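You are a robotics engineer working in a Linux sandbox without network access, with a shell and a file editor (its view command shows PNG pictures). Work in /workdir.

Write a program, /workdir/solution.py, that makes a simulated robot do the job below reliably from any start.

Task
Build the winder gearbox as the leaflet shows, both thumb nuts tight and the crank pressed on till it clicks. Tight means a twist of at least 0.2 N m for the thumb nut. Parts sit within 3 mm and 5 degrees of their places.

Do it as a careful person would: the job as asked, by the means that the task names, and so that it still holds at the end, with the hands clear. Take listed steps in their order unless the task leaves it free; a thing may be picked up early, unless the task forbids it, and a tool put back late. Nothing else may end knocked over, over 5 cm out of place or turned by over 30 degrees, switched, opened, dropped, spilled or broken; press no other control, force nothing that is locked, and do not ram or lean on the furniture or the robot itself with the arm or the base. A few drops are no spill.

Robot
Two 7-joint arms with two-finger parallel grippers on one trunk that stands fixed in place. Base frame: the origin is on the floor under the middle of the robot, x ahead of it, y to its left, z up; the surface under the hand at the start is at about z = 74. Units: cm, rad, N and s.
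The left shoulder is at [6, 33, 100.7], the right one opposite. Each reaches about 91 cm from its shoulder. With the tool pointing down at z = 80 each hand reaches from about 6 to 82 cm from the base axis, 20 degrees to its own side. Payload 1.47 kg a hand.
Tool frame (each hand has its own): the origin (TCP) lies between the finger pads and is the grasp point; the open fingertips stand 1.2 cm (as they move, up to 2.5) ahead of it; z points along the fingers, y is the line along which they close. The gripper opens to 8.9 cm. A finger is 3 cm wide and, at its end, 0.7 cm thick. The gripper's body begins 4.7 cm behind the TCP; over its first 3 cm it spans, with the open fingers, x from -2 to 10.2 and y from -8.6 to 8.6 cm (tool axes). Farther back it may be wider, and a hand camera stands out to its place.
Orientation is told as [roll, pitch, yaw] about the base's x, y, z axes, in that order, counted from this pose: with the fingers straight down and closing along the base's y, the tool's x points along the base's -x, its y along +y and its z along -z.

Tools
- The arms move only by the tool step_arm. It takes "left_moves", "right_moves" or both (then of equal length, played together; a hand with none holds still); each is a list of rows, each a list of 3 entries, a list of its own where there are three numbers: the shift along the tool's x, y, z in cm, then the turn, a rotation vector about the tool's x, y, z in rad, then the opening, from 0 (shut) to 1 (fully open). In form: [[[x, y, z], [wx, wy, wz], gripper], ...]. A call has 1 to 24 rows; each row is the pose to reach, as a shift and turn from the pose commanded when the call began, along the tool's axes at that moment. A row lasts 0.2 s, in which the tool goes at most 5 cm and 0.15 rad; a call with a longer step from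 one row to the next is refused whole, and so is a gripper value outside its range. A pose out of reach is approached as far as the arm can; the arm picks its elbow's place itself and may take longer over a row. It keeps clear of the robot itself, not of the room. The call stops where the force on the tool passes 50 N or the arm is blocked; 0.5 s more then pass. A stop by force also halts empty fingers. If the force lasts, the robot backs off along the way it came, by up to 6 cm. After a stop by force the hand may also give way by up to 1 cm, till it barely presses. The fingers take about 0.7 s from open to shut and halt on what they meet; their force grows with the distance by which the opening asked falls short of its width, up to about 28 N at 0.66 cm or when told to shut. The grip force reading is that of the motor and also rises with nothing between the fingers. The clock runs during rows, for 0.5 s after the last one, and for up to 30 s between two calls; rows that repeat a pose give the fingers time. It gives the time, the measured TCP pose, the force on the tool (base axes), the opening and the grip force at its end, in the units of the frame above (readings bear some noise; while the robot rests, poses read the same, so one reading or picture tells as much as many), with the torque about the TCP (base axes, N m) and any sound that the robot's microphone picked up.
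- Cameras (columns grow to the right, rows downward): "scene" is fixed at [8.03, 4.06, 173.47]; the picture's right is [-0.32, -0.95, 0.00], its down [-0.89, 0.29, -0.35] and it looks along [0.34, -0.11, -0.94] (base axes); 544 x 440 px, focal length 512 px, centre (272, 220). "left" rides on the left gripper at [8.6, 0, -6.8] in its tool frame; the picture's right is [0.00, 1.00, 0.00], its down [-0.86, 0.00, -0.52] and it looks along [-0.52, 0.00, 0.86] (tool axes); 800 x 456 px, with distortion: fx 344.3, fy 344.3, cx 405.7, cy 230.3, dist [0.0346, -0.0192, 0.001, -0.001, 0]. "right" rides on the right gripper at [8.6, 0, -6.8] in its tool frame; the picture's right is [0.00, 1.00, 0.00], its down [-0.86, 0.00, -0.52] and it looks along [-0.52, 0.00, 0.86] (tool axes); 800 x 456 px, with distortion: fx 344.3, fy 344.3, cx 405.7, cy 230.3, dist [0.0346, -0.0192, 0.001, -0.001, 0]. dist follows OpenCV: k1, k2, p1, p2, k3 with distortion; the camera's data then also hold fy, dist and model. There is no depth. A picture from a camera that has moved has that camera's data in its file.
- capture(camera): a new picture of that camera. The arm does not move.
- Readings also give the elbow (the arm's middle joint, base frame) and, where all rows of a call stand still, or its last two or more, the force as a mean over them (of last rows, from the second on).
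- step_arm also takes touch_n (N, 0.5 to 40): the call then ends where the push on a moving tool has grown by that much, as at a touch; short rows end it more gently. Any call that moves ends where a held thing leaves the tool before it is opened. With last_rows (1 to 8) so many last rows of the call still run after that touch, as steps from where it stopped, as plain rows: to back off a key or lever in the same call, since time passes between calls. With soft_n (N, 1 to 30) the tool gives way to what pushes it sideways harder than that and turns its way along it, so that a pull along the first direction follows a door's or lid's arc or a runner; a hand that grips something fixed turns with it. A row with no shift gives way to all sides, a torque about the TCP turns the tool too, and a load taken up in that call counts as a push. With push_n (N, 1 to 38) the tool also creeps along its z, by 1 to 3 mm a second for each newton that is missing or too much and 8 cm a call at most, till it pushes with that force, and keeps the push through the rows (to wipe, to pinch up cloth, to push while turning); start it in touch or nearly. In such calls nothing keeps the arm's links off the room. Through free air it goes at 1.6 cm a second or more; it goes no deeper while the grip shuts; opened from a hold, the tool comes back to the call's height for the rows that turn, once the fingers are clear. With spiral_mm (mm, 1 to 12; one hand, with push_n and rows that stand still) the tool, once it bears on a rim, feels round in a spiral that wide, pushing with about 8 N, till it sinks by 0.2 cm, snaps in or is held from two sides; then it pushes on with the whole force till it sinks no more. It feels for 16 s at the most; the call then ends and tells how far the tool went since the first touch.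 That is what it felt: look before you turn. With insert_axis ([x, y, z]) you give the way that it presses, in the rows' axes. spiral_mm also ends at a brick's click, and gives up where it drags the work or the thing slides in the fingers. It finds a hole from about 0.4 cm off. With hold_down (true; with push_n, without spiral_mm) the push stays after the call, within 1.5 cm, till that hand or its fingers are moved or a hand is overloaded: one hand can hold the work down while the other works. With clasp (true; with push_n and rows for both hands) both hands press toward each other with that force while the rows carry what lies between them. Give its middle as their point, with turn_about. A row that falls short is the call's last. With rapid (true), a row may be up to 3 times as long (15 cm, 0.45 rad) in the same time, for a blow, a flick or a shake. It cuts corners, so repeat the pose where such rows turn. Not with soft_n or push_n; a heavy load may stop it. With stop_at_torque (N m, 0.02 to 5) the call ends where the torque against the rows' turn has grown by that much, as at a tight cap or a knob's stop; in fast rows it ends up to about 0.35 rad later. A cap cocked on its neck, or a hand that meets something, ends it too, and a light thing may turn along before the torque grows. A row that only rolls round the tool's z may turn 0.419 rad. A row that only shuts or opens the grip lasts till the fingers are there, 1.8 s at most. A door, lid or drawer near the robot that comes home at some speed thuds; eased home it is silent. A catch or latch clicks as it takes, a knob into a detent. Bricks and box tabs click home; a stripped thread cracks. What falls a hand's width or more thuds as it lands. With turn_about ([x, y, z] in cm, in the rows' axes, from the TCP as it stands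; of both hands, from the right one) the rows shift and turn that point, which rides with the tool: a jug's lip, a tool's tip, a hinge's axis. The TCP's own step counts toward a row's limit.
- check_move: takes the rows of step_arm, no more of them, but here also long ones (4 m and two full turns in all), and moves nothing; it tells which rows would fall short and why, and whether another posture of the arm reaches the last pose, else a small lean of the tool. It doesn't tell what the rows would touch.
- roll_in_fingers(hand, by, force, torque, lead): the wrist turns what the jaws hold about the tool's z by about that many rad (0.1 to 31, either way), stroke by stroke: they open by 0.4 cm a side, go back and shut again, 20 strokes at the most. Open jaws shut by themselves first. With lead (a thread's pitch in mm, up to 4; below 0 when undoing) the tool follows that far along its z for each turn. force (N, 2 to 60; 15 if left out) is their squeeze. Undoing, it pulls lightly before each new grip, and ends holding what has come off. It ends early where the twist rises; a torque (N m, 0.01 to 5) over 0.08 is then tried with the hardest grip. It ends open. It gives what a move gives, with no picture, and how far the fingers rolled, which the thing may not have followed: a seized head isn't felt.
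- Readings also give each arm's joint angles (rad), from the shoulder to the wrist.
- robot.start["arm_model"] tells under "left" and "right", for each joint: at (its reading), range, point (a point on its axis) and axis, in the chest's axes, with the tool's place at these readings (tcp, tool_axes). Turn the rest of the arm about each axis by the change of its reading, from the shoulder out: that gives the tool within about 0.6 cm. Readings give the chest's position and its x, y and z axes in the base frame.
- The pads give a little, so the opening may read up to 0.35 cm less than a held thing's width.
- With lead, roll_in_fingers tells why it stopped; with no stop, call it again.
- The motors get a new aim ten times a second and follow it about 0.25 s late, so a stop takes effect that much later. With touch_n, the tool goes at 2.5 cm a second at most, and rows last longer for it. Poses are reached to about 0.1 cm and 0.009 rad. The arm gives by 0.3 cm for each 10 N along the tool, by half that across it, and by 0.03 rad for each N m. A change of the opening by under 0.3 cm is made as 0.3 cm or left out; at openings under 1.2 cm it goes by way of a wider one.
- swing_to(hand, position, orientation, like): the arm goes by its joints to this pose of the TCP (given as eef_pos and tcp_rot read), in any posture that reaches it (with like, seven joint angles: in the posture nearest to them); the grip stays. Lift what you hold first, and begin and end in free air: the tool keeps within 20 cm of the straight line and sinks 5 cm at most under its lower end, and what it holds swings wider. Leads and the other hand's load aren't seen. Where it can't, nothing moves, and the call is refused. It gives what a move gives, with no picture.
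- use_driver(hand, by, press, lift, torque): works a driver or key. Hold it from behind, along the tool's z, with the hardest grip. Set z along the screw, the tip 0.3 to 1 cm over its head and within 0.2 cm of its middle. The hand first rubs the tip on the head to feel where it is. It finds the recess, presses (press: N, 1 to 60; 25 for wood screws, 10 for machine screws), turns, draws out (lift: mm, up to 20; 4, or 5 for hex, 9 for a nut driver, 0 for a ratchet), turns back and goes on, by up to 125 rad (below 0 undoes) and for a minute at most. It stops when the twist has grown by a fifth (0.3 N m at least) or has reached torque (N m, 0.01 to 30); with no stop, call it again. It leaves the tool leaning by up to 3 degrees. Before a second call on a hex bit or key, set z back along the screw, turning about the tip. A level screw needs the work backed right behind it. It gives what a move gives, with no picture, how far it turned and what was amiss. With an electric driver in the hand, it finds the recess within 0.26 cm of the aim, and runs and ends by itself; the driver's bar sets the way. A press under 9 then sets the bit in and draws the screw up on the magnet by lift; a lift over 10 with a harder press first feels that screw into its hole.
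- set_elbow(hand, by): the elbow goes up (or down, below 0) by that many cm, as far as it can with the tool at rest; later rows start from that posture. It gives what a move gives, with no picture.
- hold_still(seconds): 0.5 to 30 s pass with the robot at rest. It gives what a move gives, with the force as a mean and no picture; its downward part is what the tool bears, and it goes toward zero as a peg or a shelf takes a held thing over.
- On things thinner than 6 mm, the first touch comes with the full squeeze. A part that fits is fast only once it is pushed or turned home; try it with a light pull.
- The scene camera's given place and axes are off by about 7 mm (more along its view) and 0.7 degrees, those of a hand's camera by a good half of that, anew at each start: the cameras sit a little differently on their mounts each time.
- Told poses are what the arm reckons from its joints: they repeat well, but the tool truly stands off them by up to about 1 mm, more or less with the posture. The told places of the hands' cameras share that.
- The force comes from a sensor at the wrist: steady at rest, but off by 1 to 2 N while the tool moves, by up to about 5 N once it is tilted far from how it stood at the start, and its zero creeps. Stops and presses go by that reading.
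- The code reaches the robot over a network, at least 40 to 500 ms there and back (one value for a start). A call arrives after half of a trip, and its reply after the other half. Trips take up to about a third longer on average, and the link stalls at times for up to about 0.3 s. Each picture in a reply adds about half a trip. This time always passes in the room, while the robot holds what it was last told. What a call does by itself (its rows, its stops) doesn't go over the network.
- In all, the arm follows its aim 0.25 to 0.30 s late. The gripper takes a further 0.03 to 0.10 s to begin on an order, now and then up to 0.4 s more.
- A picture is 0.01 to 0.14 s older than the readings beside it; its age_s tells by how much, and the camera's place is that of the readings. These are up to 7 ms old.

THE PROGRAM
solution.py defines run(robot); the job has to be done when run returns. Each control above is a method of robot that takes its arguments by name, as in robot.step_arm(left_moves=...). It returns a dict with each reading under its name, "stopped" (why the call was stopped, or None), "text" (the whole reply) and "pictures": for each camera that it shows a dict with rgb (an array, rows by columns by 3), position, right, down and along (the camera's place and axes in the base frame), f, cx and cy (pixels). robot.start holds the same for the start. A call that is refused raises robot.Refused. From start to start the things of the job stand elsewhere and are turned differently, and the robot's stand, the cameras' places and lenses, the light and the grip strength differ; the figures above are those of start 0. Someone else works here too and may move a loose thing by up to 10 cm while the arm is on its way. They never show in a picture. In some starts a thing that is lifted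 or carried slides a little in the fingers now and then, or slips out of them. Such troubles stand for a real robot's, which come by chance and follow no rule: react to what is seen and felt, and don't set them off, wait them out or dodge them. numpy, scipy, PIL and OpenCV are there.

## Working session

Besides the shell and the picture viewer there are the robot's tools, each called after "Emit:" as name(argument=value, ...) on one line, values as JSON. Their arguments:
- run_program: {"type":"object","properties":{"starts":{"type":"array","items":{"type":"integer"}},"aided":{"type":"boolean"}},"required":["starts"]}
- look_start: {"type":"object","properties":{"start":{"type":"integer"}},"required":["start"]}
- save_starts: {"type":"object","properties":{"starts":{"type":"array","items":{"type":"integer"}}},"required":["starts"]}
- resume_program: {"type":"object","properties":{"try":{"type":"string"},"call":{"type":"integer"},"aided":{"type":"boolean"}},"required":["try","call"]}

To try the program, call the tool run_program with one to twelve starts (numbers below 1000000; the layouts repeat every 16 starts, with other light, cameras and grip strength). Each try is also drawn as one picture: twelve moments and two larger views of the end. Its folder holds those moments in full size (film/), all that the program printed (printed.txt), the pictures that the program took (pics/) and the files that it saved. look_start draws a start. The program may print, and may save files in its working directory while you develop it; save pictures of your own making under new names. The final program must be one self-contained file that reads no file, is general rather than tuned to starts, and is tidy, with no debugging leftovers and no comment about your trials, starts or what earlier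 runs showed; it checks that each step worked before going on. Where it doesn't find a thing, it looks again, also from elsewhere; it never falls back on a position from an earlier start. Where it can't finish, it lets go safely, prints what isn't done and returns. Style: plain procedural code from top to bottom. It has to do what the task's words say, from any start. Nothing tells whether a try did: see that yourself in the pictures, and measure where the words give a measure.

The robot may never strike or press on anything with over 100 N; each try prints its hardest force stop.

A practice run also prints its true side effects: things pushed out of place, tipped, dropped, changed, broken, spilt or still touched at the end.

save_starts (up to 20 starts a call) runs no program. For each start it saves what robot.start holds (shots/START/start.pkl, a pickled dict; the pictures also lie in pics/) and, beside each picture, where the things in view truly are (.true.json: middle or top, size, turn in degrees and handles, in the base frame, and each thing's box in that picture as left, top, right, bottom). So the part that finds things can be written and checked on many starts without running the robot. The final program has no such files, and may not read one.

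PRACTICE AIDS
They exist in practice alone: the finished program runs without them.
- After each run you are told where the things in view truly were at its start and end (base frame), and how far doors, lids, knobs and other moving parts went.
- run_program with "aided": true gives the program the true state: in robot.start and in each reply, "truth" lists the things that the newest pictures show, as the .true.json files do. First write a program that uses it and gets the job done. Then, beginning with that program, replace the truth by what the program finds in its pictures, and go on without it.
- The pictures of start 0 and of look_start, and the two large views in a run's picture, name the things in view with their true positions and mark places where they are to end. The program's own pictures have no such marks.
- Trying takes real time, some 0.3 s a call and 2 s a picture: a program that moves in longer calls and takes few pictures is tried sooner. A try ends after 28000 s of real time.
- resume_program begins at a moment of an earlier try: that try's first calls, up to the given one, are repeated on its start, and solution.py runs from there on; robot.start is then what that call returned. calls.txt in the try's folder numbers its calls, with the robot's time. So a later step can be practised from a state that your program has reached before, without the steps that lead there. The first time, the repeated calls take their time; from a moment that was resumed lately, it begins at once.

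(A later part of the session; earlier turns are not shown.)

```bash
cd /workdir && cat src/40_arm.py src/45_room.py src/50_moves.py
```

```text
# ---------------------------------------------------------------------------------------------
# The arms' kinematics. Postures come in batches: one row of seven joint angles each.
# ---------------------------------------------------------------------------------------------

HANDS = ("left", "right")
OTHER = {"left": "right", "right": "left"}
SIDE = {"left": 1.0, "right": -1.0}
state = {}


def load_arms(start):
    state["arms"] = {}
    for hand in HANDS:
        told, chest = start["arm_model"][hand], np.array(start["chest position"])
        axes = np.array([unit(a) for a in told["axis"]])
        state["arms"][hand] = {
            "at": np.array(told["at"]), "range": np.array(told["range"]).T, "axes": axes,
            "points": np.array(told["point"]) + chest, "skews": np.array([np.cross(np.eye(3), a) for a in axes]),
            "tool": frame(told["tcp"] + chest, Rotation.from_matrix(np.array(told["tool_axes"]).T).as_matrix())}


def shoulder(hand):
    return state["arms"][hand]["points"][0]


def forward(hand, postures):
    """The joints' axes and points, and the tool's pose, for each posture."""
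    arm = state["arms"][hand]
    change = np.atleast_2d(postures) - arm["at"]
    R, t = np.tile(np.eye(3), (len(change), 1, 1)), np.zeros((len(change), 3))
    axes, points = [], []
    for axis, point, K, angle in zip(arm["axes"], arm["points"], arm["skews"], change.T[:, :, None, None]):
        axes.append(R @ axis)
        points.append(R @ point + t)
        R = R @ (np.eye(3) + np.sin(angle) * K + (1 - np.cos(angle)) * (K @ K))
        t = points[-1] - R @ point
    tools = np.tile(np.eye(4), (len(change), 1, 1))
    tools[:, :3, :3], tools[:, :3, 3] = R @ arm["tool"][:3, :3], R @ arm["tool"][:3, 3] + t
    return np.stack(axes, 1), np.stack(points, 1), tools


def solve(hand, goals, postures, swivels=None, rounds=25):
    """Postures near the given ones that reach the goals, and which of them do. A swivel is the slope
    of the elbow's axis: 0 with the elbow upright, above 0 with the elbow leaning to the right."""
    low, high = state["arms"][hand]["range"]
    goals, q = np.reshape(goals, (-1, 4, 4)), np.array(np.atleast_2d(postures), float)
    for _ in range(rounds):
        axes, points, tools = forward(hand, q)
        twist = Rotation.from_matrix(goals[:, :3, :3] @ tools[:, :3, :3].transpose(0, 2, 1)).as_rotvec()
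        miss = np.c_[(goals[:, :3, 3] - tools[:, :3, 3]) / 30, twist]
        J = np.concatenate([np.cross(axes, tools[:, None, :3, 3] - points) / 30, axes], 2)
        if swivels is not None:
            miss = np.c_[miss, swivels - axes[:, 3, 2]]
            J = np.concatenate([J, np.cross(axes, axes[:, 3:4])[:, :, 2:] * (np.arange(7) < 3)[:, None]], 2)
        if np.abs(miss).max() < 1e-4:
            break
        step = (J @ np.linalg.solve(J.transpose(0, 2, 1) @ J + 1e-3 * np.eye(J.shape[2]), miss[:, :, None]))[:, :, 0]
        q += step / np.maximum(np.abs(step).max(1, keepdims=True) / 0.4, 1)
        q[:, 3] = np.maximum(q[:, 3], 0.3)
    q[:, 6] = wrap(q[:, 6])
    inside = ((q > low + 0.08) & (q < high - 0.08)).all(1) & (q[:, 3] > 0.62)
    return q, inside & (np.abs(miss).max(1) < 2e-3)


def postures_for(hand, goals, swivels):
    """Elbow-up postures for the goals, and which of the goals can be reached."""
    goals = np.reshape(goals, (-1, 4, 4))
    arm = goals[:, :3, 3] - 17 * goals[:, :3, 2] - shoulder(hand)
    way = np.arctan2(arm[:, 1], arm[:, 0])
    far = np.clip((np.hypot(arm[:, 0], arm[:, 1]) - 40) / 30, -0.6, 1)
    upright = np.einsum("nij,nj->ni", np.array([turn_between(-z, UP) for z in goals[:, :3, 2]]), goals[:, :3, 0])
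    spin = wrap(np.arctan2(upright[:, 1], upright[:, 0]) - way)
    guess = np.c_[-SIDE[hand] * way, 0.1 + 0.8 * far, 0 * way, 2.3 - 1.2 * far, 0 * way, 0.9 + 0 * way, SIDE[hand] * spin]
    q, _ = solve(hand, goals, guess, np.zeros(len(goals)), 12)
    return solve(hand, goals, q, np.broadcast_to(swivels, len(goals)))
# ---------------------------------------------------------------------------------------------
# The room as a map of heights, and what of the robot would touch it
# ---------------------------------------------------------------------------------------------

MAP_CORNER, MAP_CELL, MAP_SIZE = np.array([5.0, -75.0]), 0.25, (440, 560)
MAP_X, MAP_Y = np.meshgrid(*[MAP_CORNER[k] + MAP_CELL * np.arange(MAP_SIZE[k]) for k in (0, 1)], indexing="ij")


def cells(points):
    index = np.round((points[..., :2] - MAP_CORNER) / MAP_CELL).astype(int)
    return np.clip(index[..., 0], 0, MAP_SIZE[0] - 1), np.clip(index[..., 1], 0, MAP_SIZE[1] - 1)


def footprint(points):
    hull = cv2.convexHull(np.round((points[:, :2] - MAP_CORNER) / MAP_CELL * 16)[:, ::-1].astype(np.int32))
    return cv2.fillConvexPoly(np.zeros(MAP_SIZE, np.uint8), hull, 1, cv2.LINE_8, 4)


def widened(image, by):
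    size = 2 * int(round(by / MAP_CELL)) + 1
    return cv2.dilate(image, cv2.getStructuringElement(cv2.MORPH_ELLIPSE if by < 2.5 else cv2.MORPH_RECT, (size, size)))


def room_without(*left_out, clutter=True):
    """The heights of all that stands on the table, but for the parts given."""
    heights = np.maximum(state["tall"], state["clutter"] * clutter).astype(np.float32)
    shapes = [(part["pose"], BULK[part["kind"]]) for part in state["parts"]
              if part["pose"] is not None and not any(part is p for p in left_out)]
    if "base" in state:
        shapes.append((state["base"], [SOLE, BLOCK] + STUDS))
    for T, pieces in shapes:
        for piece in pieces:
            points = apply(T, piece)
            heights = np.maximum(heights, footprint(points) * np.float32(points[:, 2].max()))
    return {0: heights}


def heights_at(room, points, margin):
    if margin not in room:
        room[margin] = widened(room[0], margin)
    return room[margin][cells(points)]


def gripper_points(width):
    """Points on the gripper's skin in the tool frame."""
    points = []
    for number, (low, high) in enumerate(gripper_boxes(width)):
        counts = np.ceil((high - low) / (0.75 if number in (0, 5) else 1.7)).astype(int) + 1
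        grid = np.stack(np.meshgrid(*[np.linspace(*span) for span in zip(low, high, counts)]), -1).reshape(-1, 3)
        points.append(grid[(np.isclose(grid, low) | np.isclose(grid, high)).any(1)])
    return np.vstack(points)


def tools_clear(room, tools, points, margin, gap=0.12):
    """Which tool poses keep these points of the tool frame off the table, the wall and all things."""
    placed = points @ tools[:, :3, :3].transpose(0, 2, 1) + tools[:, None, :3, 3]
    floor = np.maximum(heights_at(room, placed, margin) + margin, TABLE_Z + gap)
    return ((placed[..., 2] > floor) & (placed[..., 1] > state["wall"] + 1.0 + margin)).all(1)


def arm_balls(hand, postures):
    """Balls that hold the arm from its elbow to its flange, and their radii."""
    axes, points, tools = forward(hand, postures)
    elbow, wrist, flange = points[:, 3], points[:, 5], points[:, 6]
    out, forearm = SIDE[hand] * axes[:, 3], -SIDE[hand] * axes[:, 4]
    balls = [elbow, elbow + 9 * out, wrist - 26 * forearm + 6 * out, wrist - 18 * forearm, wrist - 9 * forearm,
             wrist, wrist + 6.5 * SIDE[hand] * axes[:, 5], flange - 7 * tools[:, :3, 2], flange]
    return np.stack(balls, 1), np.array([6.5, 5.5, 5.5, 5.5, 5.5, 5.0, 4.8, 5.0, 4.5])


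def arm_clearance(room, hand, postures):
    """How far each posture keeps the arm from the room and from the other arm."""
    balls, radii = arm_balls(hand, postures)
    floor = np.maximum(heights_at(room, balls, 5.0), TABLE_Z)
    others, other_radii = arm_balls(OTHER[hand], joints(OTHER[hand]))
    apart = (np.linalg.norm(balls[:, :, None] - others[0], axis=3) - other_radii).min(2)
    return (np.minimum(np.minimum(balls[..., 2] - floor, balls[..., 1] - state["wall"]), apart) - radii).min(1)
# ---------------------------------------------------------------------------------------------
# Moving
# ---------------------------------------------------------------------------------------------

OPEN = 8.9
SWIVELS = {"left": (0.0, 0.2, -0.2, 0.4, -0.4), "right": (-0.1, -0.25, -0.4, -0.55, 0.1, 0.3)}
PARKED = {"left": frame((33, 40, 104), tool_axes(-np.pi / 2)), "right": frame((33, -33, 104), tool_axes(np.pi / 2))}


class Trouble(Exception):
    """A step did not work; another attempt may."""


def call(control, **arguments):
    try:
        state["now"] = getattr(state["robot"], control)(**arguments)
    except state["robot"].Refused as refusal:
        raise Trouble(f"{control} was refused: {refusal}")
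    return state["now"]["stopped"]


def reading(hand, name):
    return np.array(state["now"][f"{hand}_{name}"], float)


def tool(hand):
    return frame(reading(hand, "eef_pos"), Rotation.from_euler("xyz", reading(hand, "tcp_rot")).as_matrix() @ FINGERS_DOWN)


def joints(hand):
    return reading(hand, "joint angles")


def opening(hand):
    return float(reading(hand, "grip_width"))


def backed(T, by):
    return shifted(T, -by * T[:3, 2])


def play(hand, steps, **guards):
    """One row for each step, given as a shift and a turn in the tool's axes."""
    grip = float(np.clip((state["asked"][hand] + 0.05) / 8.95, 0, 1)) if state["asked"][hand] else 0.0
    rows = [[[float(v) for v in shift], [float(v) for v in twist], grip] for shift, twist in steps]
    return call("step_arm", **{hand + "_moves": rows}, **guards)


def rest(hand, rows=1, **guards):
    return play(hand, [(np.zeros(3), np.zeros(3))] * rows, **guards)


def set_fingers(hand, width):
    state["asked"][hand] = width
    rest(hand)


def glide(hand, goal, pace=3.0, **guards):
    """Goes straight to a pose, by at most pace cm a row. Returns why it stopped, if it did."""
    way = inverse(tool(hand)) @ goal
    shift, twist = way[:3, 3], rotvec_of(way[:3, :3])
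    count = int(np.clip(np.ceil(max(np.linalg.norm(shift) / pace, np.linalg.norm(twist) / 0.1)), 1, 24))
    return play(hand, [(shift * k / count, twist * k / count) for k in range(1, count + 1)], **guards)


def settle(hand, goal, point=(0, 0, 0), tolerance=0.025):
    """Goes to a pose in free air and corrects till this point of the tool frame is where it should be."""
    for attempt in range(6):
        miss = apply(goal, point) - apply(tool(hand), point)
        if attempt and np.hypot(miss[0], miss[1]) < tolerance and abs(miss[2]) < 3 * tolerance:
            break
        if glide(hand, shifted(tool(hand), 0.8 * miss) if attempt else goal):
            raise Trouble("the hand was stopped on its way")


def pick_postures(room, hand, goals):
    """For each goal a posture that keeps the arm clear, and which goals have one."""
    goals = np.reshape(goals, (-1, 4, 4))
    postures, found = np.zeros((len(goals), 7)), np.zeros(len(goals), bool)
    wanted = np.linalg.norm(goals[:, :3, 3] - 17 * goals[:, :3, 2] - shoulder(hand), axis=1) < 78
    for margin, swivel in [(m, s) for m in (3.0, 1.2) for s in SWIVELS[hand]]:
        todo = np.flatnonzero(wanted & ~found)
        if len(todo):
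            postures[todo], reached = postures_for(hand, goals[todo], swivel)
            found[todo] = reached & (arm_clearance(room, hand, postures[todo]) > margin)
    return postures, found


def way_clear(room, hand, start, end, points):
    postures = np.linspace(start, end, 30)
    tools = forward(hand, postures)[2]
    clearance = arm_clearance(room, hand, postures)
    away = np.linalg.norm(tools[:, None, :3, 3] - tools[[0, -1], :3, 3], axis=2).min(1)
    return (clearance[1:].min() > min(1.0, clearance[0] - 0.05) and tools_clear(room, tools[away > 0.7], points, 0.25).all()
            and tools_clear(room, tools[away > 4], points, 1.5, 1.5).all())


def plan_route(room, hand, start, end, points):
    """The postures to swing through: the end alone, or one or two higher ones before it."""
    if way_clear(room, hand, start, end, points):
        return [end]
    seeds = np.repeat(np.linspace(start, end, 3), 3, 0)
    axes, _, tools = forward(hand, seeds)
    goals = [shifted(T, rise * (UP + 0.4 * unit(([40, 10 * SIDE[hand], 0] - T[:3, 3]) * [1, 1, 0])))
             for T, rise in zip(tools, (4, 10, 18) * 3)]
    stops = [start, end] + [np.array([0.45, 0.15, 0, 1.55, 0, 1.45, q[6]]) for q in (start, end)]
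    for swivels in (axes[:, 3, 2], axes[:, 3, 2] + 0.3 * SIDE[hand]):
        postures, reached = solve(hand, goals, seeds, swivels)
        stops += list(postures[reached])
    between = range(2, len(stops))
    routes = [(0, a, 1) for a in between] + [(0, a, b, 1) for a in between for b in between if a != b]
    legs = {}
    for route in sorted(routes, key=lambda r: (np.linalg.norm(np.diff([stops[k] for k in r], axis=0), axis=1) + 0.7).sum()):
        for a, b in zip(route, route[1:]):
            if (a, b) not in legs:
                legs[a, b] = way_clear(room, hand, stops[a], stops[b], points)
            if not legs[a, b]:
                break
        else:
            return [stops[k] for k in route[1:]]
    raise Trouble(f"the {hand} hand has no clear way")


def travel(hand, goal, posture=None, load=np.zeros((0, 3))):
    """Swings the hand to a pose. load: points of what it holds, in the tool frame."""
    room = room_without()
    if posture is None:
        postures, found = pick_postures(room, hand, goal)
        if not found[0]:
            raise Trouble(f"the {hand} hand cannot reach its goal")
        posture = postures[0]
    route = plan_route(room, hand, joints(hand), posture, np.vstack([gripper_points(opening(hand)), load]))
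    for posture, T in zip(route, list(forward(hand, route)[2][:-1]) + [goal]):
        angles = Rotation.from_matrix(T[:3, :3] @ FINGERS_DOWN).as_euler("xyz")
        stopped = call("swing_to", hand=hand, position=T[:3, 3].tolist(), orientation=angles.tolist(), like=posture.tolist())
        if stopped:
            raise Trouble(stopped)


def park(hand):
    if np.linalg.norm(tool(hand)[:3, 3] - PARKED[hand][:3, 3]) > 3:
        travel(hand, PARKED[hand])


def look(hand):
    picture = state["robot"].capture(camera=hand)["pictures"][hand]
    return make_view(picture, state["correction"][hand], state["balance"][hand], tool(hand), opening(hand))
```

```bash
cd /workdir && cat src/55_survey.py src/60_fetching.py src/70_fitting.py
```

```text
# ---------------------------------------------------------------------------------------------
# Looking over the table
# ---------------------------------------------------------------------------------------------

COUNTS = {"plate": 1, "double gear": 1, "crank gear": 1, "crank": 1, "spool pinion": 1,
          "bearing": 6, "thumb nut": 2, "spacer": 2}
LOOKOUTS = {"right": [(48, -33, np.pi / 2), (33, -12, -0.1), (35, -15, -np.pi / 2), (58, -15, -np.pi / 2)],
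            "left": [(42, 42, -np.pi / 2), (62, 30, -np.pi / 2), (33, 12, 0.1), (42, 8, np.pi / 2)]}


def tour(hand):
    """Pictures of the table from high up."""
    views = []
    park(OTHER[hand])
    for x, y, yaw in LOOKOUTS[hand]:
        travel(hand, frame((x, y, 104), tool_axes(yaw)))
        views.append(look(hand))
    return views


def look_around(hand, point, count, distance=13.0, spread=0.0):
    """Pictures of a point from poses that are as unlike one another as the arm can manage."""
    outward = cross(unit((point - shoulder(hand)) * [1, 1, 0]), UP)
    leans = [0 * UP] + [turn(UP * way) @ outward * size for size in (0.35, 0.65) for way in (0, 1.2, -1.2)]
    goals = np.array([frame(point, tool_axes(yaw, lean)) @ frame((0, aside, -distance - 8 * np.linalg.norm(lean)))
                      for lean in leans for yaw in np.pi / 2 + np.arange(8) * np.pi / 4 for aside in (-spread, spread)])
    room = room_without()
    goals = goals[tools_clear(room, goals, gripper_points(opening(hand)), 2.0, 10.0)]
    postures, found = pick_postures(room, hand, goals)
    goals, postures, chosen, views = goals[found], postures[found], [0], []
    if len(goals) == 0:
        return views
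    while len(chosen) < min(count, len(goals)):
        likeness = np.einsum("nij,mij->nm", goals[:, :3, :3], goals[chosen, :3, :3]).max(1)
        likeness += 0.02 * (-1) ** len(chosen) * np.einsum("ni,ni->n", goals[:, :3, 1], goals[:, :3, 3] - point)
        chosen.append(np.argmin(likeness + 4 * goals[:, 2, 2] * (len(chosen) == 1)))
    park(OTHER[hand])
    for k in sorted(chosen, key=lambda k: postures[k, 6] * np.sign(-joints(hand)[6])):
        travel(hand, goals[k], postures[k])
        views.append(look(hand))
    return views


def map_room(views):
    """Where the table is bare and where the wall runs. Large things at the back are leaflets that lean back."""
    ground = np.stack([MAP_X, MAP_Y, np.full(MAP_SIZE, TABLE_Z)], -1)
    bare = np.zeros(MAP_SIZE, np.uint8)
    for view in views:
        pixels = project(view, ground)
        bare |= (in_picture(view, pixels) & ((ground - view["pose"][:3, 3]) @ view["pose"][:3, 2] > 1)
                 & (sample(widened(hidden_mask(view), 2.0), pixels) == 0)
                 & (sample(cv2.blur(colour_map(view, "green"), (3, 3)), pixels) > 0.6))
    _, labels, stats, _ = cv2.connectedComponentsWithStats(cv2.morphologyEx(bare, cv2.MORPH_OPEN, np.ones((5, 5))))
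    bare = labels == 1 + np.argmax(stats[1:, cv2.CC_STAT_AREA])
    edge = np.percentile(MAP_Y[0, bare[bare.sum(1) > 80].argmax(1)], 30)
    front = np.percentile(MAP_X[bare[:, bare.sum(0) > 40].argmax(0), 0], 30)
    table = (MAP_Y > edge) & (MAP_X > front)
    sheets = cv2.morphologyEx((table & ~bare & (MAP_X > front + 33)).astype(np.uint8), cv2.MORPH_OPEN, np.ones((57, 57)))
    behind = np.cumsum(np.maximum.accumulate(sheets, 0), 0) * MAP_CELL
    tall = np.where(behind > 0, TABLE_Z + np.minimum(1.0 + 1.6 * behind, 28), 0).astype(np.float32)
    state.update(wall=edge - 1.5, bare=bare, table=table, tall=tall)


def free_place_test(near=None, but=None):
    """Tells for places whether a loose part not yet known may be there."""
    known = [middle_of(p["kind"], p["pose"]) for p in state["parts"] if p["pose"] is not None and p is not but]

    def allowed(places):
        spots = cells(places)
        local = np.abs(apply(inverse(state["base"]), places))
        free = state["table"][spots] & (state["tall"][spots] == 0) & ((local[:, 0] > 11.3) | (local[:, 1] > 4.8))
        for middle in known:
            free &= np.linalg.norm((places - middle)[:, :2], axis=1) > 2.0
        return free if near is None else free & (np.linalg.norm((places - near)[:, :2], axis=1) < 15)
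    return allowed


def list_parts(views):
    """Gives a pose to each part that has none, if the views show one. Tells whether all have one now."""
    for kind in COUNTS:
        missing = [p for p in state["parts"] if p["kind"] == kind and p["pose"] is None]
        if missing:
            for part, (T, score) in zip(missing, find_parts(views, kind, len(missing), free_place_test())):
                if score > 0.45:
                    part["pose"] = T
    return all(part["pose"] is not None for part in state["parts"])


def map_clutter():
    """All else that covers the table is taken to be low things, which the fingers should avoid."""
    other = (state["table"] & ~state["bare"]).astype(np.uint8)
    shapes = [apply(p["pose"], np.vstack(BULK[p["kind"]])) for p in state["parts"] if p["pose"] is not None]
    for points in shapes + [apply(state["base"], SOLE)]:
        other[widened(footprint(points), 1.0) > 0] = 0
    state["clutter"] = cv2.morphologyEx(other, cv2.MORPH_OPEN, np.ones((5, 5))) * np.float32(TABLE_Z + 2.1)


def survey():
    views = {hand: tour(hand) for hand in ("right", "left")}
    for hand in HANDS:
        state["balance"][hand] = white_balance(views[hand])
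        for view in views[hand]:
            view["rgb"] *= np.float32(state["balance"][hand])
    map_room(views["left"] + views["right"])
    bases = [T for T in map(spot_base, views["left"] + views["right"]) if T is not None]
    for hand, x, y in [("left", 48, 5), ("right", 48, -15), ("right", 66, -15), ("right", 35, -15), ("left", 62, 15)]:
        if not bases:
            bases = [T for T in map(spot_base, look_around(hand, np.array([x, y, TABLE_Z]), 2, 22)) if T is not None]
    if not bases:
        raise Trouble("the base is not to be seen")
    state["base"] = bases[0]
    for hand in HANDS:
        for distance in (14, 17, 21):
            views[hand] += look_around(hand, apply(state["base"], [0, DOT_SIDE / 2, BLOCK_TOP]), 4, distance, 6.0)
            found = calibrate(views[hand])
            if found:
                break
        else:
            raise Trouble(f"the {hand} camera does not find the base")
        state["correction"][hand], state["base by"][hand] = found
        for view in views[hand]:
            view.update(pose=view["told"] @ state["correction"][hand], maps={})
    state["base"] = state["base by"]["right"]
    map_room(views["left"] + views["right"])
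    list_parts(views["left"] + views["right"])
    map_clutter()


def begin(robot):
    nothing = np.zeros(MAP_SIZE, np.float32)
    state.update({"robot": robot, "now": robot.start, "tall": nothing, "clutter": nothing, "base by": {}, "held": {},
                  "parts": [{"kind": kind, "pose": None, "placed": False} for kind in COUNTS for _ in range(COUNTS[kind])],
                  "asked": dict.fromkeys(HANDS, OPEN), "balance": dict.fromkeys(HANDS, 1.0),
                  "correction": dict.fromkeys(HANDS, np.eye(4))})
    load_arms(robot.start)
    balls, radii = arm_balls("right", joints("right"))
    state["wall"] = min(-50.0, (balls[0, :, 1] - radii).min() - 0.5, tool("right")[1, 3] - 12)
# ---------------------------------------------------------------------------------------------
# Taking a part, and getting it upright into a hand that can fit it
# ---------------------------------------------------------------------------------------------

# From above: the part's width between the fingers, and the fingertips' height over its underside.
TOP_GRIPS = {"bearing": (2.6, 0.22), "thumb nut": (2.7, 0.3), "spacer": (1.6, 2.0), "spool pinion": (1.4, 3.2),
             "double gear": (0.97, 4.7), "crank gear": (0.97, 4.9), "plate": (4.4, 0.15), "crank": (2.0, 0.5)}
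# A part that lies: its width between the fingers, and the point between them.
SIDE_GRIPS = {"spacer": (1.6, (0, 0, 0.2)), "spool pinion": (2.7, (0, 0, 1.1)), "double gear": (5.15, (0, 0, 1.7)),
              "crank gear": (5.15, (0, 0, 2.95)), "crank": (1.44, (4.2, 0, 3.9))}
PLAY = 1.3
HOVER = 11.0


def height_of(kind):
    return np.vstack(BULK[kind])[:, 2].max()


def lies(kind, T):
    return kind == "crank" or T[2, 2] < 0.45


def top_grip(kind, spin, pitch=0.0, along=0.0):
    """The tool's pose in the part's frame: turned by spin about its axis, and pitched about the closing line."""
    width, tips = TOP_GRIPS[kind]
    rise = max(tips + 0.5 * np.tan(abs(pitch)) * (kind in GEARS), 0.15 + 0.6 * np.sin(abs(pitch)))
    aside = np.clip(-2.6 * pitch, -0.9, 0.9) if height_of(kind) < 2 else 0.0
    rise += 0.9 * np.sin(abs(pitch)) * (kind == "plate")
    return (frame((along, 0, rise), tool_axes(spin) @ turn([0, pitch, 0]))
            @ frame((aside * (kind != "plate"), 0, -fingertip(width))))


def grip_choices(kind, T):
    """The ways to take a part that rests at T, as (tool pose, width, whether it is then held ready to fit)."""
    if lies(kind, T):
        width, point = SIDE_GRIPS[kind]
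        middle, choices = apply(T, point), []
        floor = apply(T, np.vstack(BULK[kind]))[:, 2].min()
        for pitch in (0, 0.25, -0.25, 0.5, -0.5):
            for yaw in heading(T[:3, 2]) + np.array([0, np.pi]):
                axes = tool_axes(yaw) @ turn([0, pitch, 0])
                depth = min(1.1, (middle[2] - max(floor, TABLE_Z) - 0.2 - 1.5 * abs(np.sin(pitch))) / np.cos(pitch))
                if depth > 0.35:
                    choices.append((backed(frame(middle, axes), fingertip(width) - depth), width, False))
        return choices
    spins = (0, np.pi) if kind == "plate" else np.arange(24) * np.pi / 12
    grips = [(T @ top_grip(kind, spin, pitch), TOP_GRIPS[kind][0], pitch == 0) for spin in spins
             for pitch in (0, 0.15, -0.15, 0.3, -0.3, 0.45, -0.45, 0.6, -0.6, 0.8, -0.8)]
    return [grip for grip in grips if grip[0][2, 2] < -0.55]


def reachable(room, hand, goals, widths, margin, back=HOVER):
    """Which goals the hand can go to along its fingers, and for those the posture at the beginning of that way."""
    good = np.ones(len(goals), bool)
    for width, by in [(w, 0) for w in widths] + [(widths[-1], back * k / 3) for k in (1, 2, 3)]:
        good[good] = tools_clear(room, goals[good] @ frame((0, 0, -by)), gripper_points(width), margin, 0.05)
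    postures = np.zeros((len(goals), 7))
    if good.any():
        low, found = pick_postures(room, hand, goals[good])
        high, also = solve(hand, goals[good] @ frame((0, 0, -back)), low, forward(hand, low)[0][:, 3, 2])
        postures[good] = high
        good[good] = found & also & (arm_clearance(room, hand, high) > 1.0)
    return good, postures


def fitting_poses(hand, kind, place):
    """The tool's poses with a part, held from above, in its place (base frame), and postures above them."""
    spins = (0.0,) if kind == "crank" else (0.0, np.pi)
    goals = np.array([state["base by"][hand] @ frame(place) @ top_grip(kind, spin) for spin in spins])
    room = {0: np.maximum(state["tall"], state["clutter"])}
    good, postures = reachable(room, hand, goals, [OPEN / 2], 0.5, 9.0)
    return goals[good], postures[good]


def grip_options(part, fitters):
    """All ways to take a part that are in reach and clear, the best first, as (hand, tool pose, width, posture,
    what must follow)."""
    kind = part["kind"]
    choices = grip_choices(kind, part["pose"])
    goals, width = np.array([c[0] for c in choices]), choices[0][1]
    options = {}
    for doubt, (clutter, margin) in enumerate([(True, 1.25), (True, 0.5), (False, 0.5), (False, 0.25)]):
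        room = room_without(part, clutter=clutter)
        for hand in HANDS:
            good, postures = reachable(room, hand, goals, [width, width + PLAY], margin)
            for k in np.flatnonzero(good):
                if choices[k][2] and hand in fitters:
                    sequel = "fit"
                else:
                    sequel = "hand over" if lies(kind, part["pose"]) and OTHER[hand] in fitters else "put down"
                cost = ({"fit": 0, "hand over": 0, "put down": 12}[sequel] + 2.0 * doubt + 5 * np.arccos(min(1, -goals[k, 2, 2]))
                        + 0.25 * np.abs(postures[k] - joints(hand)).max() + 0.5 * abs(abs(postures[k, 6]) - 1.5)
                        + 0.04 * np.linalg.norm(goals[k, :3, 3] - shoulder(hand)))
                options.setdefault((hand, k), (cost, hand, goals[k], width, postures[k], sequel))
        if any(option[-1] != "put down" for option in options.values()):
            break
    return sorted(options.values(), key=lambda option: option[0])


def neighbours(part):
    return [(p["pose"], BULK[p["kind"]]) for p in state["parts"]
            if p is not part and p["pose"] is not None and p["pose"][2, 3] + height_of(p["kind"]) > TABLE_Z + 3]


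def carried_along(kind, grip, old, new):
    """The grip that was planned on a part at pose old, for the part at pose new."""
    if kind in ("plate", "crank"):
        swing = turn(UP * wrap(heading(new[:3, 0]) - heading(old[:3, 0])))
    else:
        swing = np.eye(3) if old[2, 2] > 0.999 else turn_between(old[:3, 2], new[:3, 2])
        if lies(kind, old):
            swing = turn(UP * wrap(heading(new[:3, 2]) - heading(old[:3, 2])))
    point = SIDE_GRIPS[kind][1] if lies(kind, old) else (0, 0, TOP_GRIPS[kind][1])
    return shifted(turned(grip, swing, apply(old, point)), apply(new, point) - apply(old, point))


def check_place(part, views):
    """Makes sure that a loose part is where it was. If it has been moved, finds it and raises Trouble."""
    kind, old = part["kind"], part["pose"]
    T, share = refine(views, kind, old, 0.4)
    if share > 0.5 and refine(views[-1:], kind, T, 0.05)[1] > 0.45:
        part["pose"] = T
        return
    found = find_parts(views[-1:], kind, 1, free_place_test(middle_of(kind, old), part))
    part["pose"] = found[0][0] if found and found[0][1] > 0.55 else None
    raise Trouble(f"the {kind} is not where it was")


def grasp(hand, part, width):
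    """Shuts the fingers on a part and notes how it sits in them."""
    set_fingers(hand, 0)
    if not -0.45 < opening(hand) - width < 0.25:
        found = opening(hand)
        set_fingers(hand, min(OPEN, max(found, width) + PLAY))
        raise Trouble(f"the fingers met {found:.1f} cm where the {part['kind']} has {width:.1f}")
    held = inverse(tool(hand)) @ part["pose"]
    point = TOP_GRIPS[part["kind"]][1] * UP if held[2, 2] < -0.6 else SIDE_GRIPS[part["kind"]][1]
    closing = unit(np.cross([0, 1, 0], held[:3, 2]))
    held = turned(held, turn_between(held[:3, 2], unit(held[:3, 2] * [1, 0, 1])), apply(held, point))
    held[1, 3] -= apply(held, point)[1]
    state["held"][hand] = {"part": part, "pose": held, "width": opening(hand)}
    part["pose"] = None


def load_of(hand):
    held = state["held"][hand]
    return apply(held["pose"], np.vstack(BULK[held["part"]["kind"]])[::3])


def pick_up(hand, part, grip, width, posture):
    kind, planned = part["kind"], part["pose"]
    park(OTHER[hand])
    set_fingers(hand, width + PLAY)
    travel(hand, backed(grip, HOVER), posture)
    views = [look(hand)]
    check_place(part, views)
    reach = (apply(inverse(grip) @ planned, np.vstack(BULK[kind]))[:, 2]).min()
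    near = min(fingertip(width) - reach + 2.2, HOVER - 2)
    glide(hand, backed(carried_along(kind, grip, planned, part["pose"]), near))
    views.append(look(hand))
    check_place(part, views)
    grip = carried_along(kind, grip, planned, part["pose"])
    settle(hand, backed(grip, near - 1.6), (0, 0, fingertip(width)), 0.05)
    if glide(hand, grip, 0.25, touch_n=3):
        glide(hand, backed(grip, near))
        raise Trouble(f"the fingers met something at the {kind}")
    grasp(hand, part, width)
    glide(hand, shifted(tool(hand), 3.5 * UP), 1.2)
# ---------------------------------------------------------------------------------------------
# Fitting the parts
# ---------------------------------------------------------------------------------------------

def see_held(hand, view):
    """Measures how the part now sits in the fingers."""
    held = state["held"][hand]
    kind, fits = held["part"]["kind"], []
    for phase in np.arange(0, 2 * np.pi / TEETH[kind] - 0.01, np.pi / 24) if kind in TEETH else [0.0]:
        guess = view["tool"] @ held["pose"] @ frame(axes=turn(UP * phase))
        doubt = (0.2, 0.05, 0.1, 0.003, 0.02, 0.1 if kind in TEETH else 0.005)
        fits.append(fit_pose([view], kind, guess, doubt, (6, 3, 2, 2), view["tool"][:3, :3], apply(view["tool"], [0, 0, 1.8])))
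    T, share, _ = max(fits, key=lambda fit: fit[1])
    note("   held", kind, share, held["pose"][:3, 3], (inverse(view["tool"]) @ T)[:3, 3], held["pose"][:3, 2], (inverse(view["tool"]) @ T)[:3, 2])
    if share < 0.4:
        raise Trouble(f"the {kind} does not sit in the fingers as it should")
    held["pose"] = inverse(view["tool"]) @ T


def see_base(hand, view):
    """The base's pose as this very picture shows it."""
    held = state["held"].get(hand)
    blockers = [(p["pose"], BULK[p["kind"]]) for p in state["parts"] if p["placed"] and p["kind"] != "bearing"]
    if held:
        blockers.append((view["tool"] @ held["pose"], BULK[held["part"]["kind"]]))
    T, share, count = fit_pose([view], "base", state["base by"][hand], (0.1, 0.1, 0.02, 0, 0, 0.003), (4, 2, 2), blockers=blockers)
    note("   base", share, count, T[:3, 3] - state["base by"][hand][:3, 3], rotvec_of(T[:3, :3] @ state["base by"][hand][:3, :3].T))
    return T if share > 0.5 else state["base by"][hand]


def goal_for(hand, target, nominal):
    """The tool's pose that puts the held part at the target, with the tool turned much as in nominal."""
    held = state["held"][hand]
    axes = turn_between(nominal[:3, :3] @ held["pose"][:3, 2], target[:3, 2]) @ nominal[:3, :3]
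    if held["part"]["kind"] in ("plate", "crank"):
        off = heading(target[:3, 0]) - heading(axes @ held["pose"][:3, 0])
        axes = turn(UP * wrap(2 * off) / 2) @ axes
    return frame(target[:3, 3] - axes @ held["pose"][:3, 3], axes)


def bring_over(hand, place, entry):
    """Carries the held part to just above the height at which it enters, lined up by a picture.
    Returns the tool's pose with the part in its place."""
    held = state["held"][hand]
    goals, postures = fitting_poses(hand, held["part"]["kind"], place)
    k = np.argmin(np.abs(postures - joints(hand)).max(1) + 9 * (np.linalg.norm(apply(goals[0], [8.6, 0, 0])[:2] - state["base"][:2, 3]) > 14) * np.array([1, -1])[:len(goals)])
    goal = goal_for(hand, state["base by"][hand] @ frame(place), goals[k])
    high = shifted(goal, UP * max(entry + 2.5, 10.2 - place[2]))
    posture = solve(hand, high, postures[k], forward(hand, postures[k])[0][:, 3, 2])[0][0]
    travel(hand, high, posture, load_of(hand))
    if 10.2 - place[2] > entry + 2.5:
        glide(hand, shifted(goal, UP * (entry + 2.5)))
    view = look(hand)
    see_held(hand, view)
    goal = goal_for(hand, see_base(hand, view) @ frame(place), goals[k])
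    settle(hand, shifted(goal, UP * (entry + 0.3)), held["pose"][:3, 3])
    return goal


def lower(hand, z, pace=0.1, force=4):
    """Goes straight down to a height of the TCP, or till it touches. Returns how far it is still above."""
    here = tool(hand)
    glide(hand, shifted(here, UP * (z - here[2, 3])), pace, touch_n=force)
    return tool(hand)[2, 3] - z


def let_go(hand, T, placed):
    held = state["held"].pop(hand)
    held["part"].update(pose=T, placed=placed)
    set_fingers(hand, held["width"] + PLAY)


def rise(hand, by):
    glide(hand, shifted(tool(hand), UP * by))


def fetch(kind, place):
    fitters = [hand for hand in HANDS if len(fitting_poses(hand, kind, place)[0])]
    for attempt in range(4):
        options = [(grip_options(p, fitters)[:1], p) for p in state["parts"] if p["kind"] == kind and not p["placed"] and p["pose"] is not None]
        (option,), part = min([o for o in options if o[0]], key=lambda o: o[0][0][0])
        cost, hand, grip, width, posture, sequel = option
        note("FETCH", kind, part["pose"][:3, 3], hand, sequel, cost, yaw_and_lean(grip[:3, :3]))
        try:
            pick_up(hand, part, grip, width, posture)
            return hand
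        except Trouble as trouble:
            note("TROUBLE", trouble)
```

```bash
cd /workdir && cat work/wrap.py work/e4.py work/dev.py work/fake.py work/mont.py
```

```text
# ---- development wrapper: logs, pictures, checkpoints ----
import pickle, time as _time, traceback
np.set_printoptions(precision=3, suppress=True, linewidth=220)
LOG = open('log.txt', 'w'); CALLS = [0]; VIEWS = [0]
def note(*a):
    print(*a, file=LOG, flush=True)
class Spy:
    def __init__(s, robot): s.r = robot; s.Refused = robot.Refused; s.start = robot.start
    def __getattr__(s, name):
        def f(**kw):
            CALLS[0] += 1
            try: r = getattr(s.r, name)(**kw)
            except s.r.Refused as e:
                note('  #%d %s REFUSED %s' % (CALLS[0], name, e)); raise
            if name == 'capture':
                s.pic = r['pictures'][kw['camera']]; return r
            h = kw.get('hand') or ('left' if 'left_moves' in kw else 'right')
            g = {k: v for k, v in kw.items() if k not in ('left_moves', 'right_moves', 'hand', 'position', 'orientation', 'like')}
            extra = ' | '.join(l for l in r['text'].split('\n') if l.strip() and not l.startswith(('left', 'right', 'chest', 'time', 'stopped')))
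            if name == 'check_move': note('  check', r['text']); return r
            note('  #%d %.0fs %s %s' % (CALLS[0], r['time'], name[:4], h[0]), r[h + '_eef_pos'], r[h + '_tcp_rot'], 'F', r[h + '_wrist_force'], 'Mz', r[h + '_moment'][2], 'w', r[h + '_grip_width'], g or '', r['stopped'] or '', extra[:260])
            return r
        return f
_look = look
def look(hand):
    v = _look(hand); VIEWS[0] += 1; v['id'] = VIEWS[0]
    p = dict(state['robot'].pic); p['rgb'] = cv2.imencode('.png', p['rgb'])[1]
    pickle.dump((hand, p, state['correction'][hand], state['balance'][hand], v['tool'], v['width']), open('v%03d.pkl' % VIEWS[0], 'wb'))
    note('  view', VIEWS[0], hand)
    return v
_fit = fit_pose; FITS = []
def fit_pose(views, kind, T, doubt, *a, **k):
    r = _fit(views, kind, T, doubt, *a, **k)
    FITS.append(([v.get('id') for v in views], kind, T, r))
    return r
def checkpoint(name):
    pickle.dump(({k: v for k, v in state.items() if k not in ('robot', 'now')}, CALLS[0], VIEWS[0]), open('ck_%s.pkl' % name, 'wb'))
    note('CHECKPOINT', name, 'call', CALLS[0])
def restore(robot, path):
    s, CALLS[0], VIEWS[0] = pickle.load(open(path, 'rb')); state.update(s); state.update(robot=robot, now=robot.start)
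def tell_parts():
    for p in state['parts']:
        T = p['pose']
        note('   ', p['kind'], None if T is None else (apply(T, (np.vstack(BULK[p['kind']]).min(0) + np.vstack(BULK[p['kind']]).max(0)) / 2), round(np.degrees(np.arccos(min(1, T[2, 2]))))))
def run(robot):
    robot=Spy(robot); begin(robot); survey(); checkpoint('survey'); tell_parts()
    for h in HANDS: note(h,state['correction'][h][:3,3],rotvec_of(state['correction'][h][:3,:3]),state['base by'][h][:3,3],rotvec_of(state['base by'][h][:3,:3]))
    try:
        for k,x in enumerate((SEAT_PITCH,0,-SEAT_PITCH)):
            place=(x,0,1.5); hand=fetch('bearing',place); goal=bring_over(hand,place,0.4)
            left=lower(hand,goal[2,3]-0.1); note('left',left-0.1)
            if left>0.42: rest(hand,2,push_n=12,spiral_mm=3); note('after spiral',tool(hand)[:3,3]-goal[:3,3])
            let_go(hand,state['base']@frame(place),True); rise(hand,3); look(hand)
            set_fingers(hand,0.9)
            g=state['base by'][hand]@frame((x,0,2.3+fingertip(0.9)),state['base'][:3,:3].T@goal[:3,:3])
            glide(hand,shifted(g,UP*0.8)); note('touch',lower(hand,g[2,3]-0.5,force=3)-0.5)
            rest(hand,6,push_n=28); note('pushed',tool(hand)[2,3]-g[2,3]); rise(hand,7)
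        checkpoint('bearings')
    except Exception: note(traceback.format_exc())
import glob,pickle,json,time
for _f in sorted(glob.glob('/workdir/src/*.py')): exec(compile(open(_f).read(),_f,'exec'),globals())
np.set_printoptions(precision=3,suppress=True,linewidth=200)
def corr(c): return frame(c[:3],turn(c[3:]))
def pkl_view(f,hand,c):
    d=pickle.load(open(f,'rb')); l=d['last']
    tool=frame(l[hand+'_eef_pos'],Rotation.from_euler('xyz',l[hand+'_tcp_rot']).as_matrix()@FINGERS_DOWN)
    return make_view(d['pic'],corr(c),1,tool,l[hand+'_grip_width'])
def overlay(view,items,size=260,zoom=3,centre=None,blockers=()):
    hid=hidden_mask(view,blockers); ms=[match_outline(view,k,T,hid,2)+[T] for k,T in items]
    if centre is None: 
        k,T=items[0]; centre=project(view,apply(T,np.vstack(PIECES[k]).mean(0) if k in PIECES else np.zeros(3)))
    o=np.array(centre)-size/2
    M=np.array([[zoom,0,-o[0]*zoom],[0,zoom,-o[1]*zoom]])
    im=cv2.warpAffine((view['rgb'][:,:,::-1]**0.8*255).astype(np.uint8),M,(int(size*zoom),int(size*zoom)),flags=cv2.INTER_CUBIC)
    for pts,n,e,f,T in ms:
        px=project(view,apply(T,pts)); ok=f&(np.abs(((px-e)*n).sum(1))<1)
        for p,k in zip(px,ok): cv2.circle(im,tuple(((p-o)*zoom*8).astype(int)),6,(0,255,0) if k else (255,0,255),-1,cv2.LINE_AA,3)
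    return im
def grid(ims,cols,name='/workdir/work/m.png'):
    ims=list(ims)
    while len(ims)%cols: ims.append(ims[0]*0)
    cv2.imwrite(name,np.vstack([np.hstack(ims[k:k+cols]) for k in range(0,len(ims),cols)]))
def survey_views(d):
    return {h:[make_view(p,np.eye(4),1,T,w) for hh,p,T,w in pickle.load(open(d+'/survey.pkl','rb')) if hh==h] for h in HANDS}
NAMES={'ball bearing':'bearing','spacer tube':'spacer','bearing plate':'plate'}
def truth(n):
    out=[]
    for f in glob.glob(f'/workdir/shots/{n%16}/pics/*.true.json'):
        d=json.load(open(f))
        for t in (d if isinstance(d,list) else d['things']):
            k=NAMES.get(t['name'],t['name'])
            if 'centre' in t and not any(k==o[0] and np.linalg.norm(o[1]-t['centre'])<0.3 for o in out): out.append((k,np.array(t['centre']),t.get('tilt'),t.get('yaw')))
    return out
def box_centre(k,T):
    P=np.vstack(BULK[k]); return apply(T,(P.min(0)+P.max(0))/2)
def load_view(d,k,C=None,B=None):
    hand,p,c,b,T,w=pickle.load(open(f'{d}/v{k:03d}.pkl','rb')); p['rgb']=cv2.imdecode(p['rgb'],1)
    v=make_view(p,c if C is None else C[hand],b if B is None else B[hand],T,w); v['hand']=hand; v['id']=k; return v
def load_ck(d,name):
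    s,calls,nv=pickle.load(open(f'{d}/ck_{name}.pkl','rb')); state.update(s); return nv
def all_views(d):
    n=load_ck(d,'survey'); return [load_view(d,k,state['correction'],state['balance']) for k in range(1,n+1)]
# kinematic stand-in for the robot: only swing_to
exec(open('/workdir/work/dev.py').read())
class Fake:
    class Refused(Exception): pass
    def __init__(s,n):
        s.start=pickle.load(open(f'/workdir/shots/{n}/start.pkl','rb')); s.now=dict(s.start); s.log=[]
    def swing_to(s,hand,position,orientation,like):
        s.now=dict(s.now); s.now[hand+'_eef_pos']=position; s.now[hand+'_tcp_rot']=orientation; s.now[hand+'_joint angles']=like; s.log.append((hand,np.round(position,1),np.round(like,2))); return s.now
    def capture(s,camera): return s.now
import sys,cv2,numpy as np
# mont.py out cols scale crop(x0,y0,x1,y1|-) files...
out,cols,sc,crop=sys.argv[1],int(sys.argv[2]),float(sys.argv[3]),sys.argv[4]
ims=[]
for f in sys.argv[5:]:
    im=cv2.imread(f)
    if crop!='-':
        x0,y0,x1,y1=map(int,crop.split(',')); im=im[y0:y1,x0:x1]
    im=cv2.resize(im,None,fx=sc,fy=sc,interpolation=cv2.INTER_CUBIC if sc>1 else cv2.INTER_AREA)
    cv2.putText(im,f.split('/')[-1][:-4],(3,14),0,0.5,(0,255,255),1); ims.append(im)
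H=max(i.shape[0] for i in ims);W=max(i.shape[1] for i in ims)
ims=[cv2.copyMakeBorder(i,0,H-i.shape[0],0,W-i.shape[1],0) for i in ims]
while len(ims)%cols: ims.append(ims[0]*0)
cv2.imwrite(out,np.vstack([np.hstack(ims[k:k+cols]) for k in range(0,len(ims),cols)]))
```

View /workdir/start0/pics/000_scene.png

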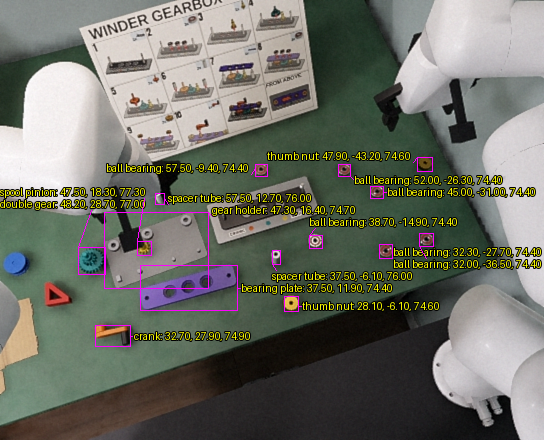

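```bash
cd /workdir && ls runs/010_start0 runs/010_start0/pics | head -60; cat runs/010_start0/log.txt | head -80; ls runs/004_start0 runs/003_start0/pics runs/002_start0/pics
```

```text
runs/010_start0:
calls.txt
ck_survey.pkl
film
film.png
log.txt
pics
printed.txt
solution.py
v001.pkl
v002.pkl
v003.pkl
v004.pkl
v005.pkl
v006.pkl
v007.pkl
v008.pkl
v009.pkl
v010.pkl
v011.pkl
v012.pkl
v013.pkl
v014.pkl
v015.pkl
v016.pkl
v017.pkl
v018.pkl
v019.pkl
v020.pkl
v021.pkl

runs/010_start0/pics:
000_left.json
000_left.png
000_right.json
000_right.png
000_scene.json
000_scene.png
004_right.json
004_right.png
007_right.json
007_right.png
009_right.json
009_right.png
011_right.json
011_right.png
016_left.json
016_left.png
018_left.json
018_left.png
021_left.json
021_left.png
023_left.json
023_left.png
026_left.json
026_left.png
028_left.json
028_left.png
031_left.json
031_left.png
  #1 5s swin l [33.0, 40.01, 104.03] [0.004, -0.002, -1.574] F [-0.1, -0.5, 0.0] Mz 0.0 w 8.87   
  #2 8s swin r [47.98, -32.93, 104.01] [0.0, -0.002, 1.571] F [0.0, 0.0, -0.1] Mz 0.0 w 8.87   
  view 1 right
  #4 14s swin r [33.01, -11.99, 104.01] [-0.001, -0.003, -0.101] F [-0.2, 0.2, 0.0] Mz 0.01 w 8.87   
  view 2 right
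  #6 16s swin r [35.01, -15.02, 104.02] [-0.001, -0.002, -1.574] F [-0.2, 0.3, 0.0] Mz 0.01 w 8.87   
  view 3 right
  #8 18s swin r [58.07, -15.02, 104.02] [-0.002, 0.0, -1.571] F [-0.1, -0.3, 0.5] Mz 0.0 w 8.87   
  view 4 right
  #10 23s swin r [32.97, -33.01, 104.01] [0.002, 0.002, 1.567] F [-0.1, -0.1, -0.2] Mz 0.01 w 8.87   
  #11 24s swin l [42.01, 42.0, 103.96] [0.002, -0.002, -1.576] F [0.0, -0.4, -0.2] Mz -0.01 w 8.87   
  view 5 left
  #13 26s swin l [62.09, 30.01, 103.99] [-0.002, 0.002, -1.573] F [0.1, -0.6, -0.3] Mz -0.01 w 8.87   
  view 6 left
  #15 32s swin l [32.94, 11.96, 104.01] [0.003, 0.0, 0.098] F [0.0, -0.3, -0.1] Mz -0.01 w 8.87   
  view 7 left
  #17 35s swin l [42.0, 8.02, 104.05] [-0.002, -0.002, 1.573] F [-0.4, -0.3, -0.3] Mz 0.0 w 8.87   
  view 8 left
  #19 38s swin l [38.59, 0.73, 90.54] [-0.49, -0.445, 0.108] F [-0.1, -0.3, -0.5] Mz 0.01 w 8.87   
  view 9 left
  #21 41s swin l [46.42, -6.99, 89.08] [-0.002, -0.002, 1.571] F [-0.2, -0.4, -0.3] Mz 0.0 w 8.87   
  view 10 left
  #23 44s swin l [38.55, 0.75, 90.56] [0.496, 0.445, -3.03] F [0.5, -0.1, -0.1] Mz -0.01 w 8.87   
  view 11 left
  #25 47s swin l [46.37, -6.97, 89.06] [0.0, 0.0, -1.568] F [0.0, 0.1, -0.3] Mz 0.0 w 8.87   
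  view 12 left
  #27 50s swin l [32.98, 40.03, 104.02] [0.002, -0.002, -1.569] F [0.1, -0.3, -0.1] Mz 0.0 w 8.87   
  #28 52s swin r [37.1, -12.95, 90.59] [0.386, -0.534, -0.105] F [0.2, -0.3, 0.7] Mz 0.05 w 8.87   
  view 13 right
  #30 55s swin r [41.84, -9.92, 90.93] [-0.295, -0.185, 1.601] F [-0.2, 0.0, 0.4] Mz 0.01 w 8.87   
  view 14 right
  #32 58s swin r [37.09, -12.93, 90.57] [-0.391, 0.534, 3.033] F [0.1, -0.2, 0.7] Mz 0.03 w 8.87   
  view 15 right
  #34 61s swin r [41.86, -9.94, 90.97] [0.293, 0.183, -1.541] F [-0.1, -0.1, 0.6] Mz 0.01 w 8.87   
  view 16 right
CHECKPOINT survey call 35
    plate (array([37.352, 11.985, 74.392]), 0)
    double gear (array([48.118, 28.714, 77.07 ]), 0)
    crank gear (array([67.703, 23.021, 78.024]), 0)
    crank (array([32.599, 27.84 , 74.879]), 91)
    spool pinion (array([47.443, 18.331, 77.349]), 0)
    bearing (array([ 38.626, -14.892,  74.307]), 0)
    bearing (array([57.477, -9.391, 74.323]), 0)
    bearing (array([ 32.14 , -27.664,  74.432]), 0)
    bearing (array([ 44.881, -30.937,  74.279]), 0)
    bearing (array([ 51.847, -26.319,  74.347]), 0)
    bearing (array([ 31.865, -36.526,  74.254]), 0)
    thumb nut (array([ 47.714, -43.151,  74.565]), 0)
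    thumb nut (array([28.022, -6.09 , 74.547]), 0)
    spacer (array([57.449, 12.737, 75.953]), 0)
    spacer (array([37.372, -6.062, 75.975]), 0)
left [ 0.113 -0.205  0.641] [-0.011 -0.005  0.001] [48.499 -7.025 73.953] [ 0.007 -0.011 -1.571]
right [-0.34   0.116  0.367] [-0.003 -0.002  0.004] [48.404 -6.992 73.989] [ 0.004 -0.003 -1.572]
wall -49.75
  #36 79s swin r [32.99, -32.99, 103.99] [-0.004, -0.004, 1.571] F [0.4, 0.0, -0.3] Mz 0.01 w 8.87   
  #37 80s step l [33.01, 39.99, 104.0] [0.0, -0.002, -1.569] F [-0.1, -0.5, -0.3] Mz 0.0 w 2.75   
  #38 82s step r [33.01, -32.98, 103.98] [-0.002, -0.004, 1.573] F [0.1, 0.1, -0.1] Mz 0.0 w 2.56   
  #39 84s swin l [39.98, 1.22, 93.19] [0.002, -0.787, -1.574] F [0.0, -0.1, -0.1] Mz 0.0 w 2.75   
  #40 89s swin r [40.0, -10.64, 102.59] [-0.003, 0.784, -1.574] F [0.6, -1.4, -0.5] Mz 0.09 w 2.56   
  #41 92s step r [39.98, -6.34, 98.32] [-0.003, 0.782, -1.574] F [0.9, -1.4, -0.3] Mz 0.11 w 2.56 {'touch_n': 3}  
want [40.    -6.364 98.364]
  view 17 right
  #43 94s step r [40.0, -4.23, 96.36] [0.011, 0.789, -1.562] F [0.7, -1.7, -0.3] Mz 0.09 w 2.56 {'touch_n': 3}  
want [40.    -4.243 96.243]
  view 18 right
  #45 95s step r [39.94, -3.55, 95.45] [-0.007, 0.784, -1.575] F [0.5, -1.6, -0.1] Mz 0.07 w 2.56 {'touch_n': 3}  
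want [40.    -3.536 95.536]
  view 19 right
  #47 96s step r [40.07, -3.17, 95.2] [-0.003, 0.791, -1.572] F [0.6, -1.4, -0.7] Mz 0.07 w 2.56 {'touch_n': 3}  
want [40.    -3.182 95.182]
  view 20 right
  #49 98s step r [39.99, -2.8, 94.9] [0.005, 0.78, -1.567] F [0.5, -1.3, -0.3] Mz 0.08 w 2.56 {'touch_n': 3}  
want [40.    -2.828 94.828]
  view 21 right
runs/002_start0/pics:
000_left.json
000_left.png
000_right.json
000_right.png
000_scene.json
000_scene.png
003_right.json
003_right.png
006_right.json
006_right.png
008_right.json
008_right.png
010_right.json
010_right.png
013_right.json
013_right.png
015_right.json
015_right.png
017_right.json
017_right.png
018_scene.json
018_scene.png

runs/003_start0/pics:
000_left.json
000_left.png
000_right.json
000_right.png
000_scene.json
000_scene.png
004_left.json
004_left.png
010_left.json
010_left.png
015_left.json
015_left.png
022_left.json
022_left.png
027_left.json
027_left.png
032_left.json
032_left.png
037_left.json
037_left.png
042_left.json
042_left.png
048_right.json
048_right.png
053_right.json
053_right.png
058_right.json
058_right.png
062_right.json
062_right.png
067_right.json
067_right.png
072_right.json
072_right.png

runs/004_start0:
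cal0.pkl
cal0.png
cal1.pkl
cal1.png
cal10.pkl
cal10.png
cal11.pkl
cal11.png
cal12.pkl
cal12.png
cal13.pkl
cal13.png
cal14.pkl
cal14.png
cal2.pkl
cal2.png
cal3.pkl
cal3.png
cal4.pkl
cal4.png
cal5.pkl
cal5.png
cal6.pkl
cal6.png
cal7.pkl
cal7.png
cal8.pkl
cal8.png
cal9.pkl
cal9.png
calls.txt
film
film.png
fing0.pkl
fing0.png
fing100.pkl
fing100.png
fing15.pkl
fing15.png
fing30.pkl
fing30.png
fing45.pkl
fing45.png
fing60.pkl
fing60.png
fing80.pkl
fing80.png
pics
printed.txt
solution.py
```

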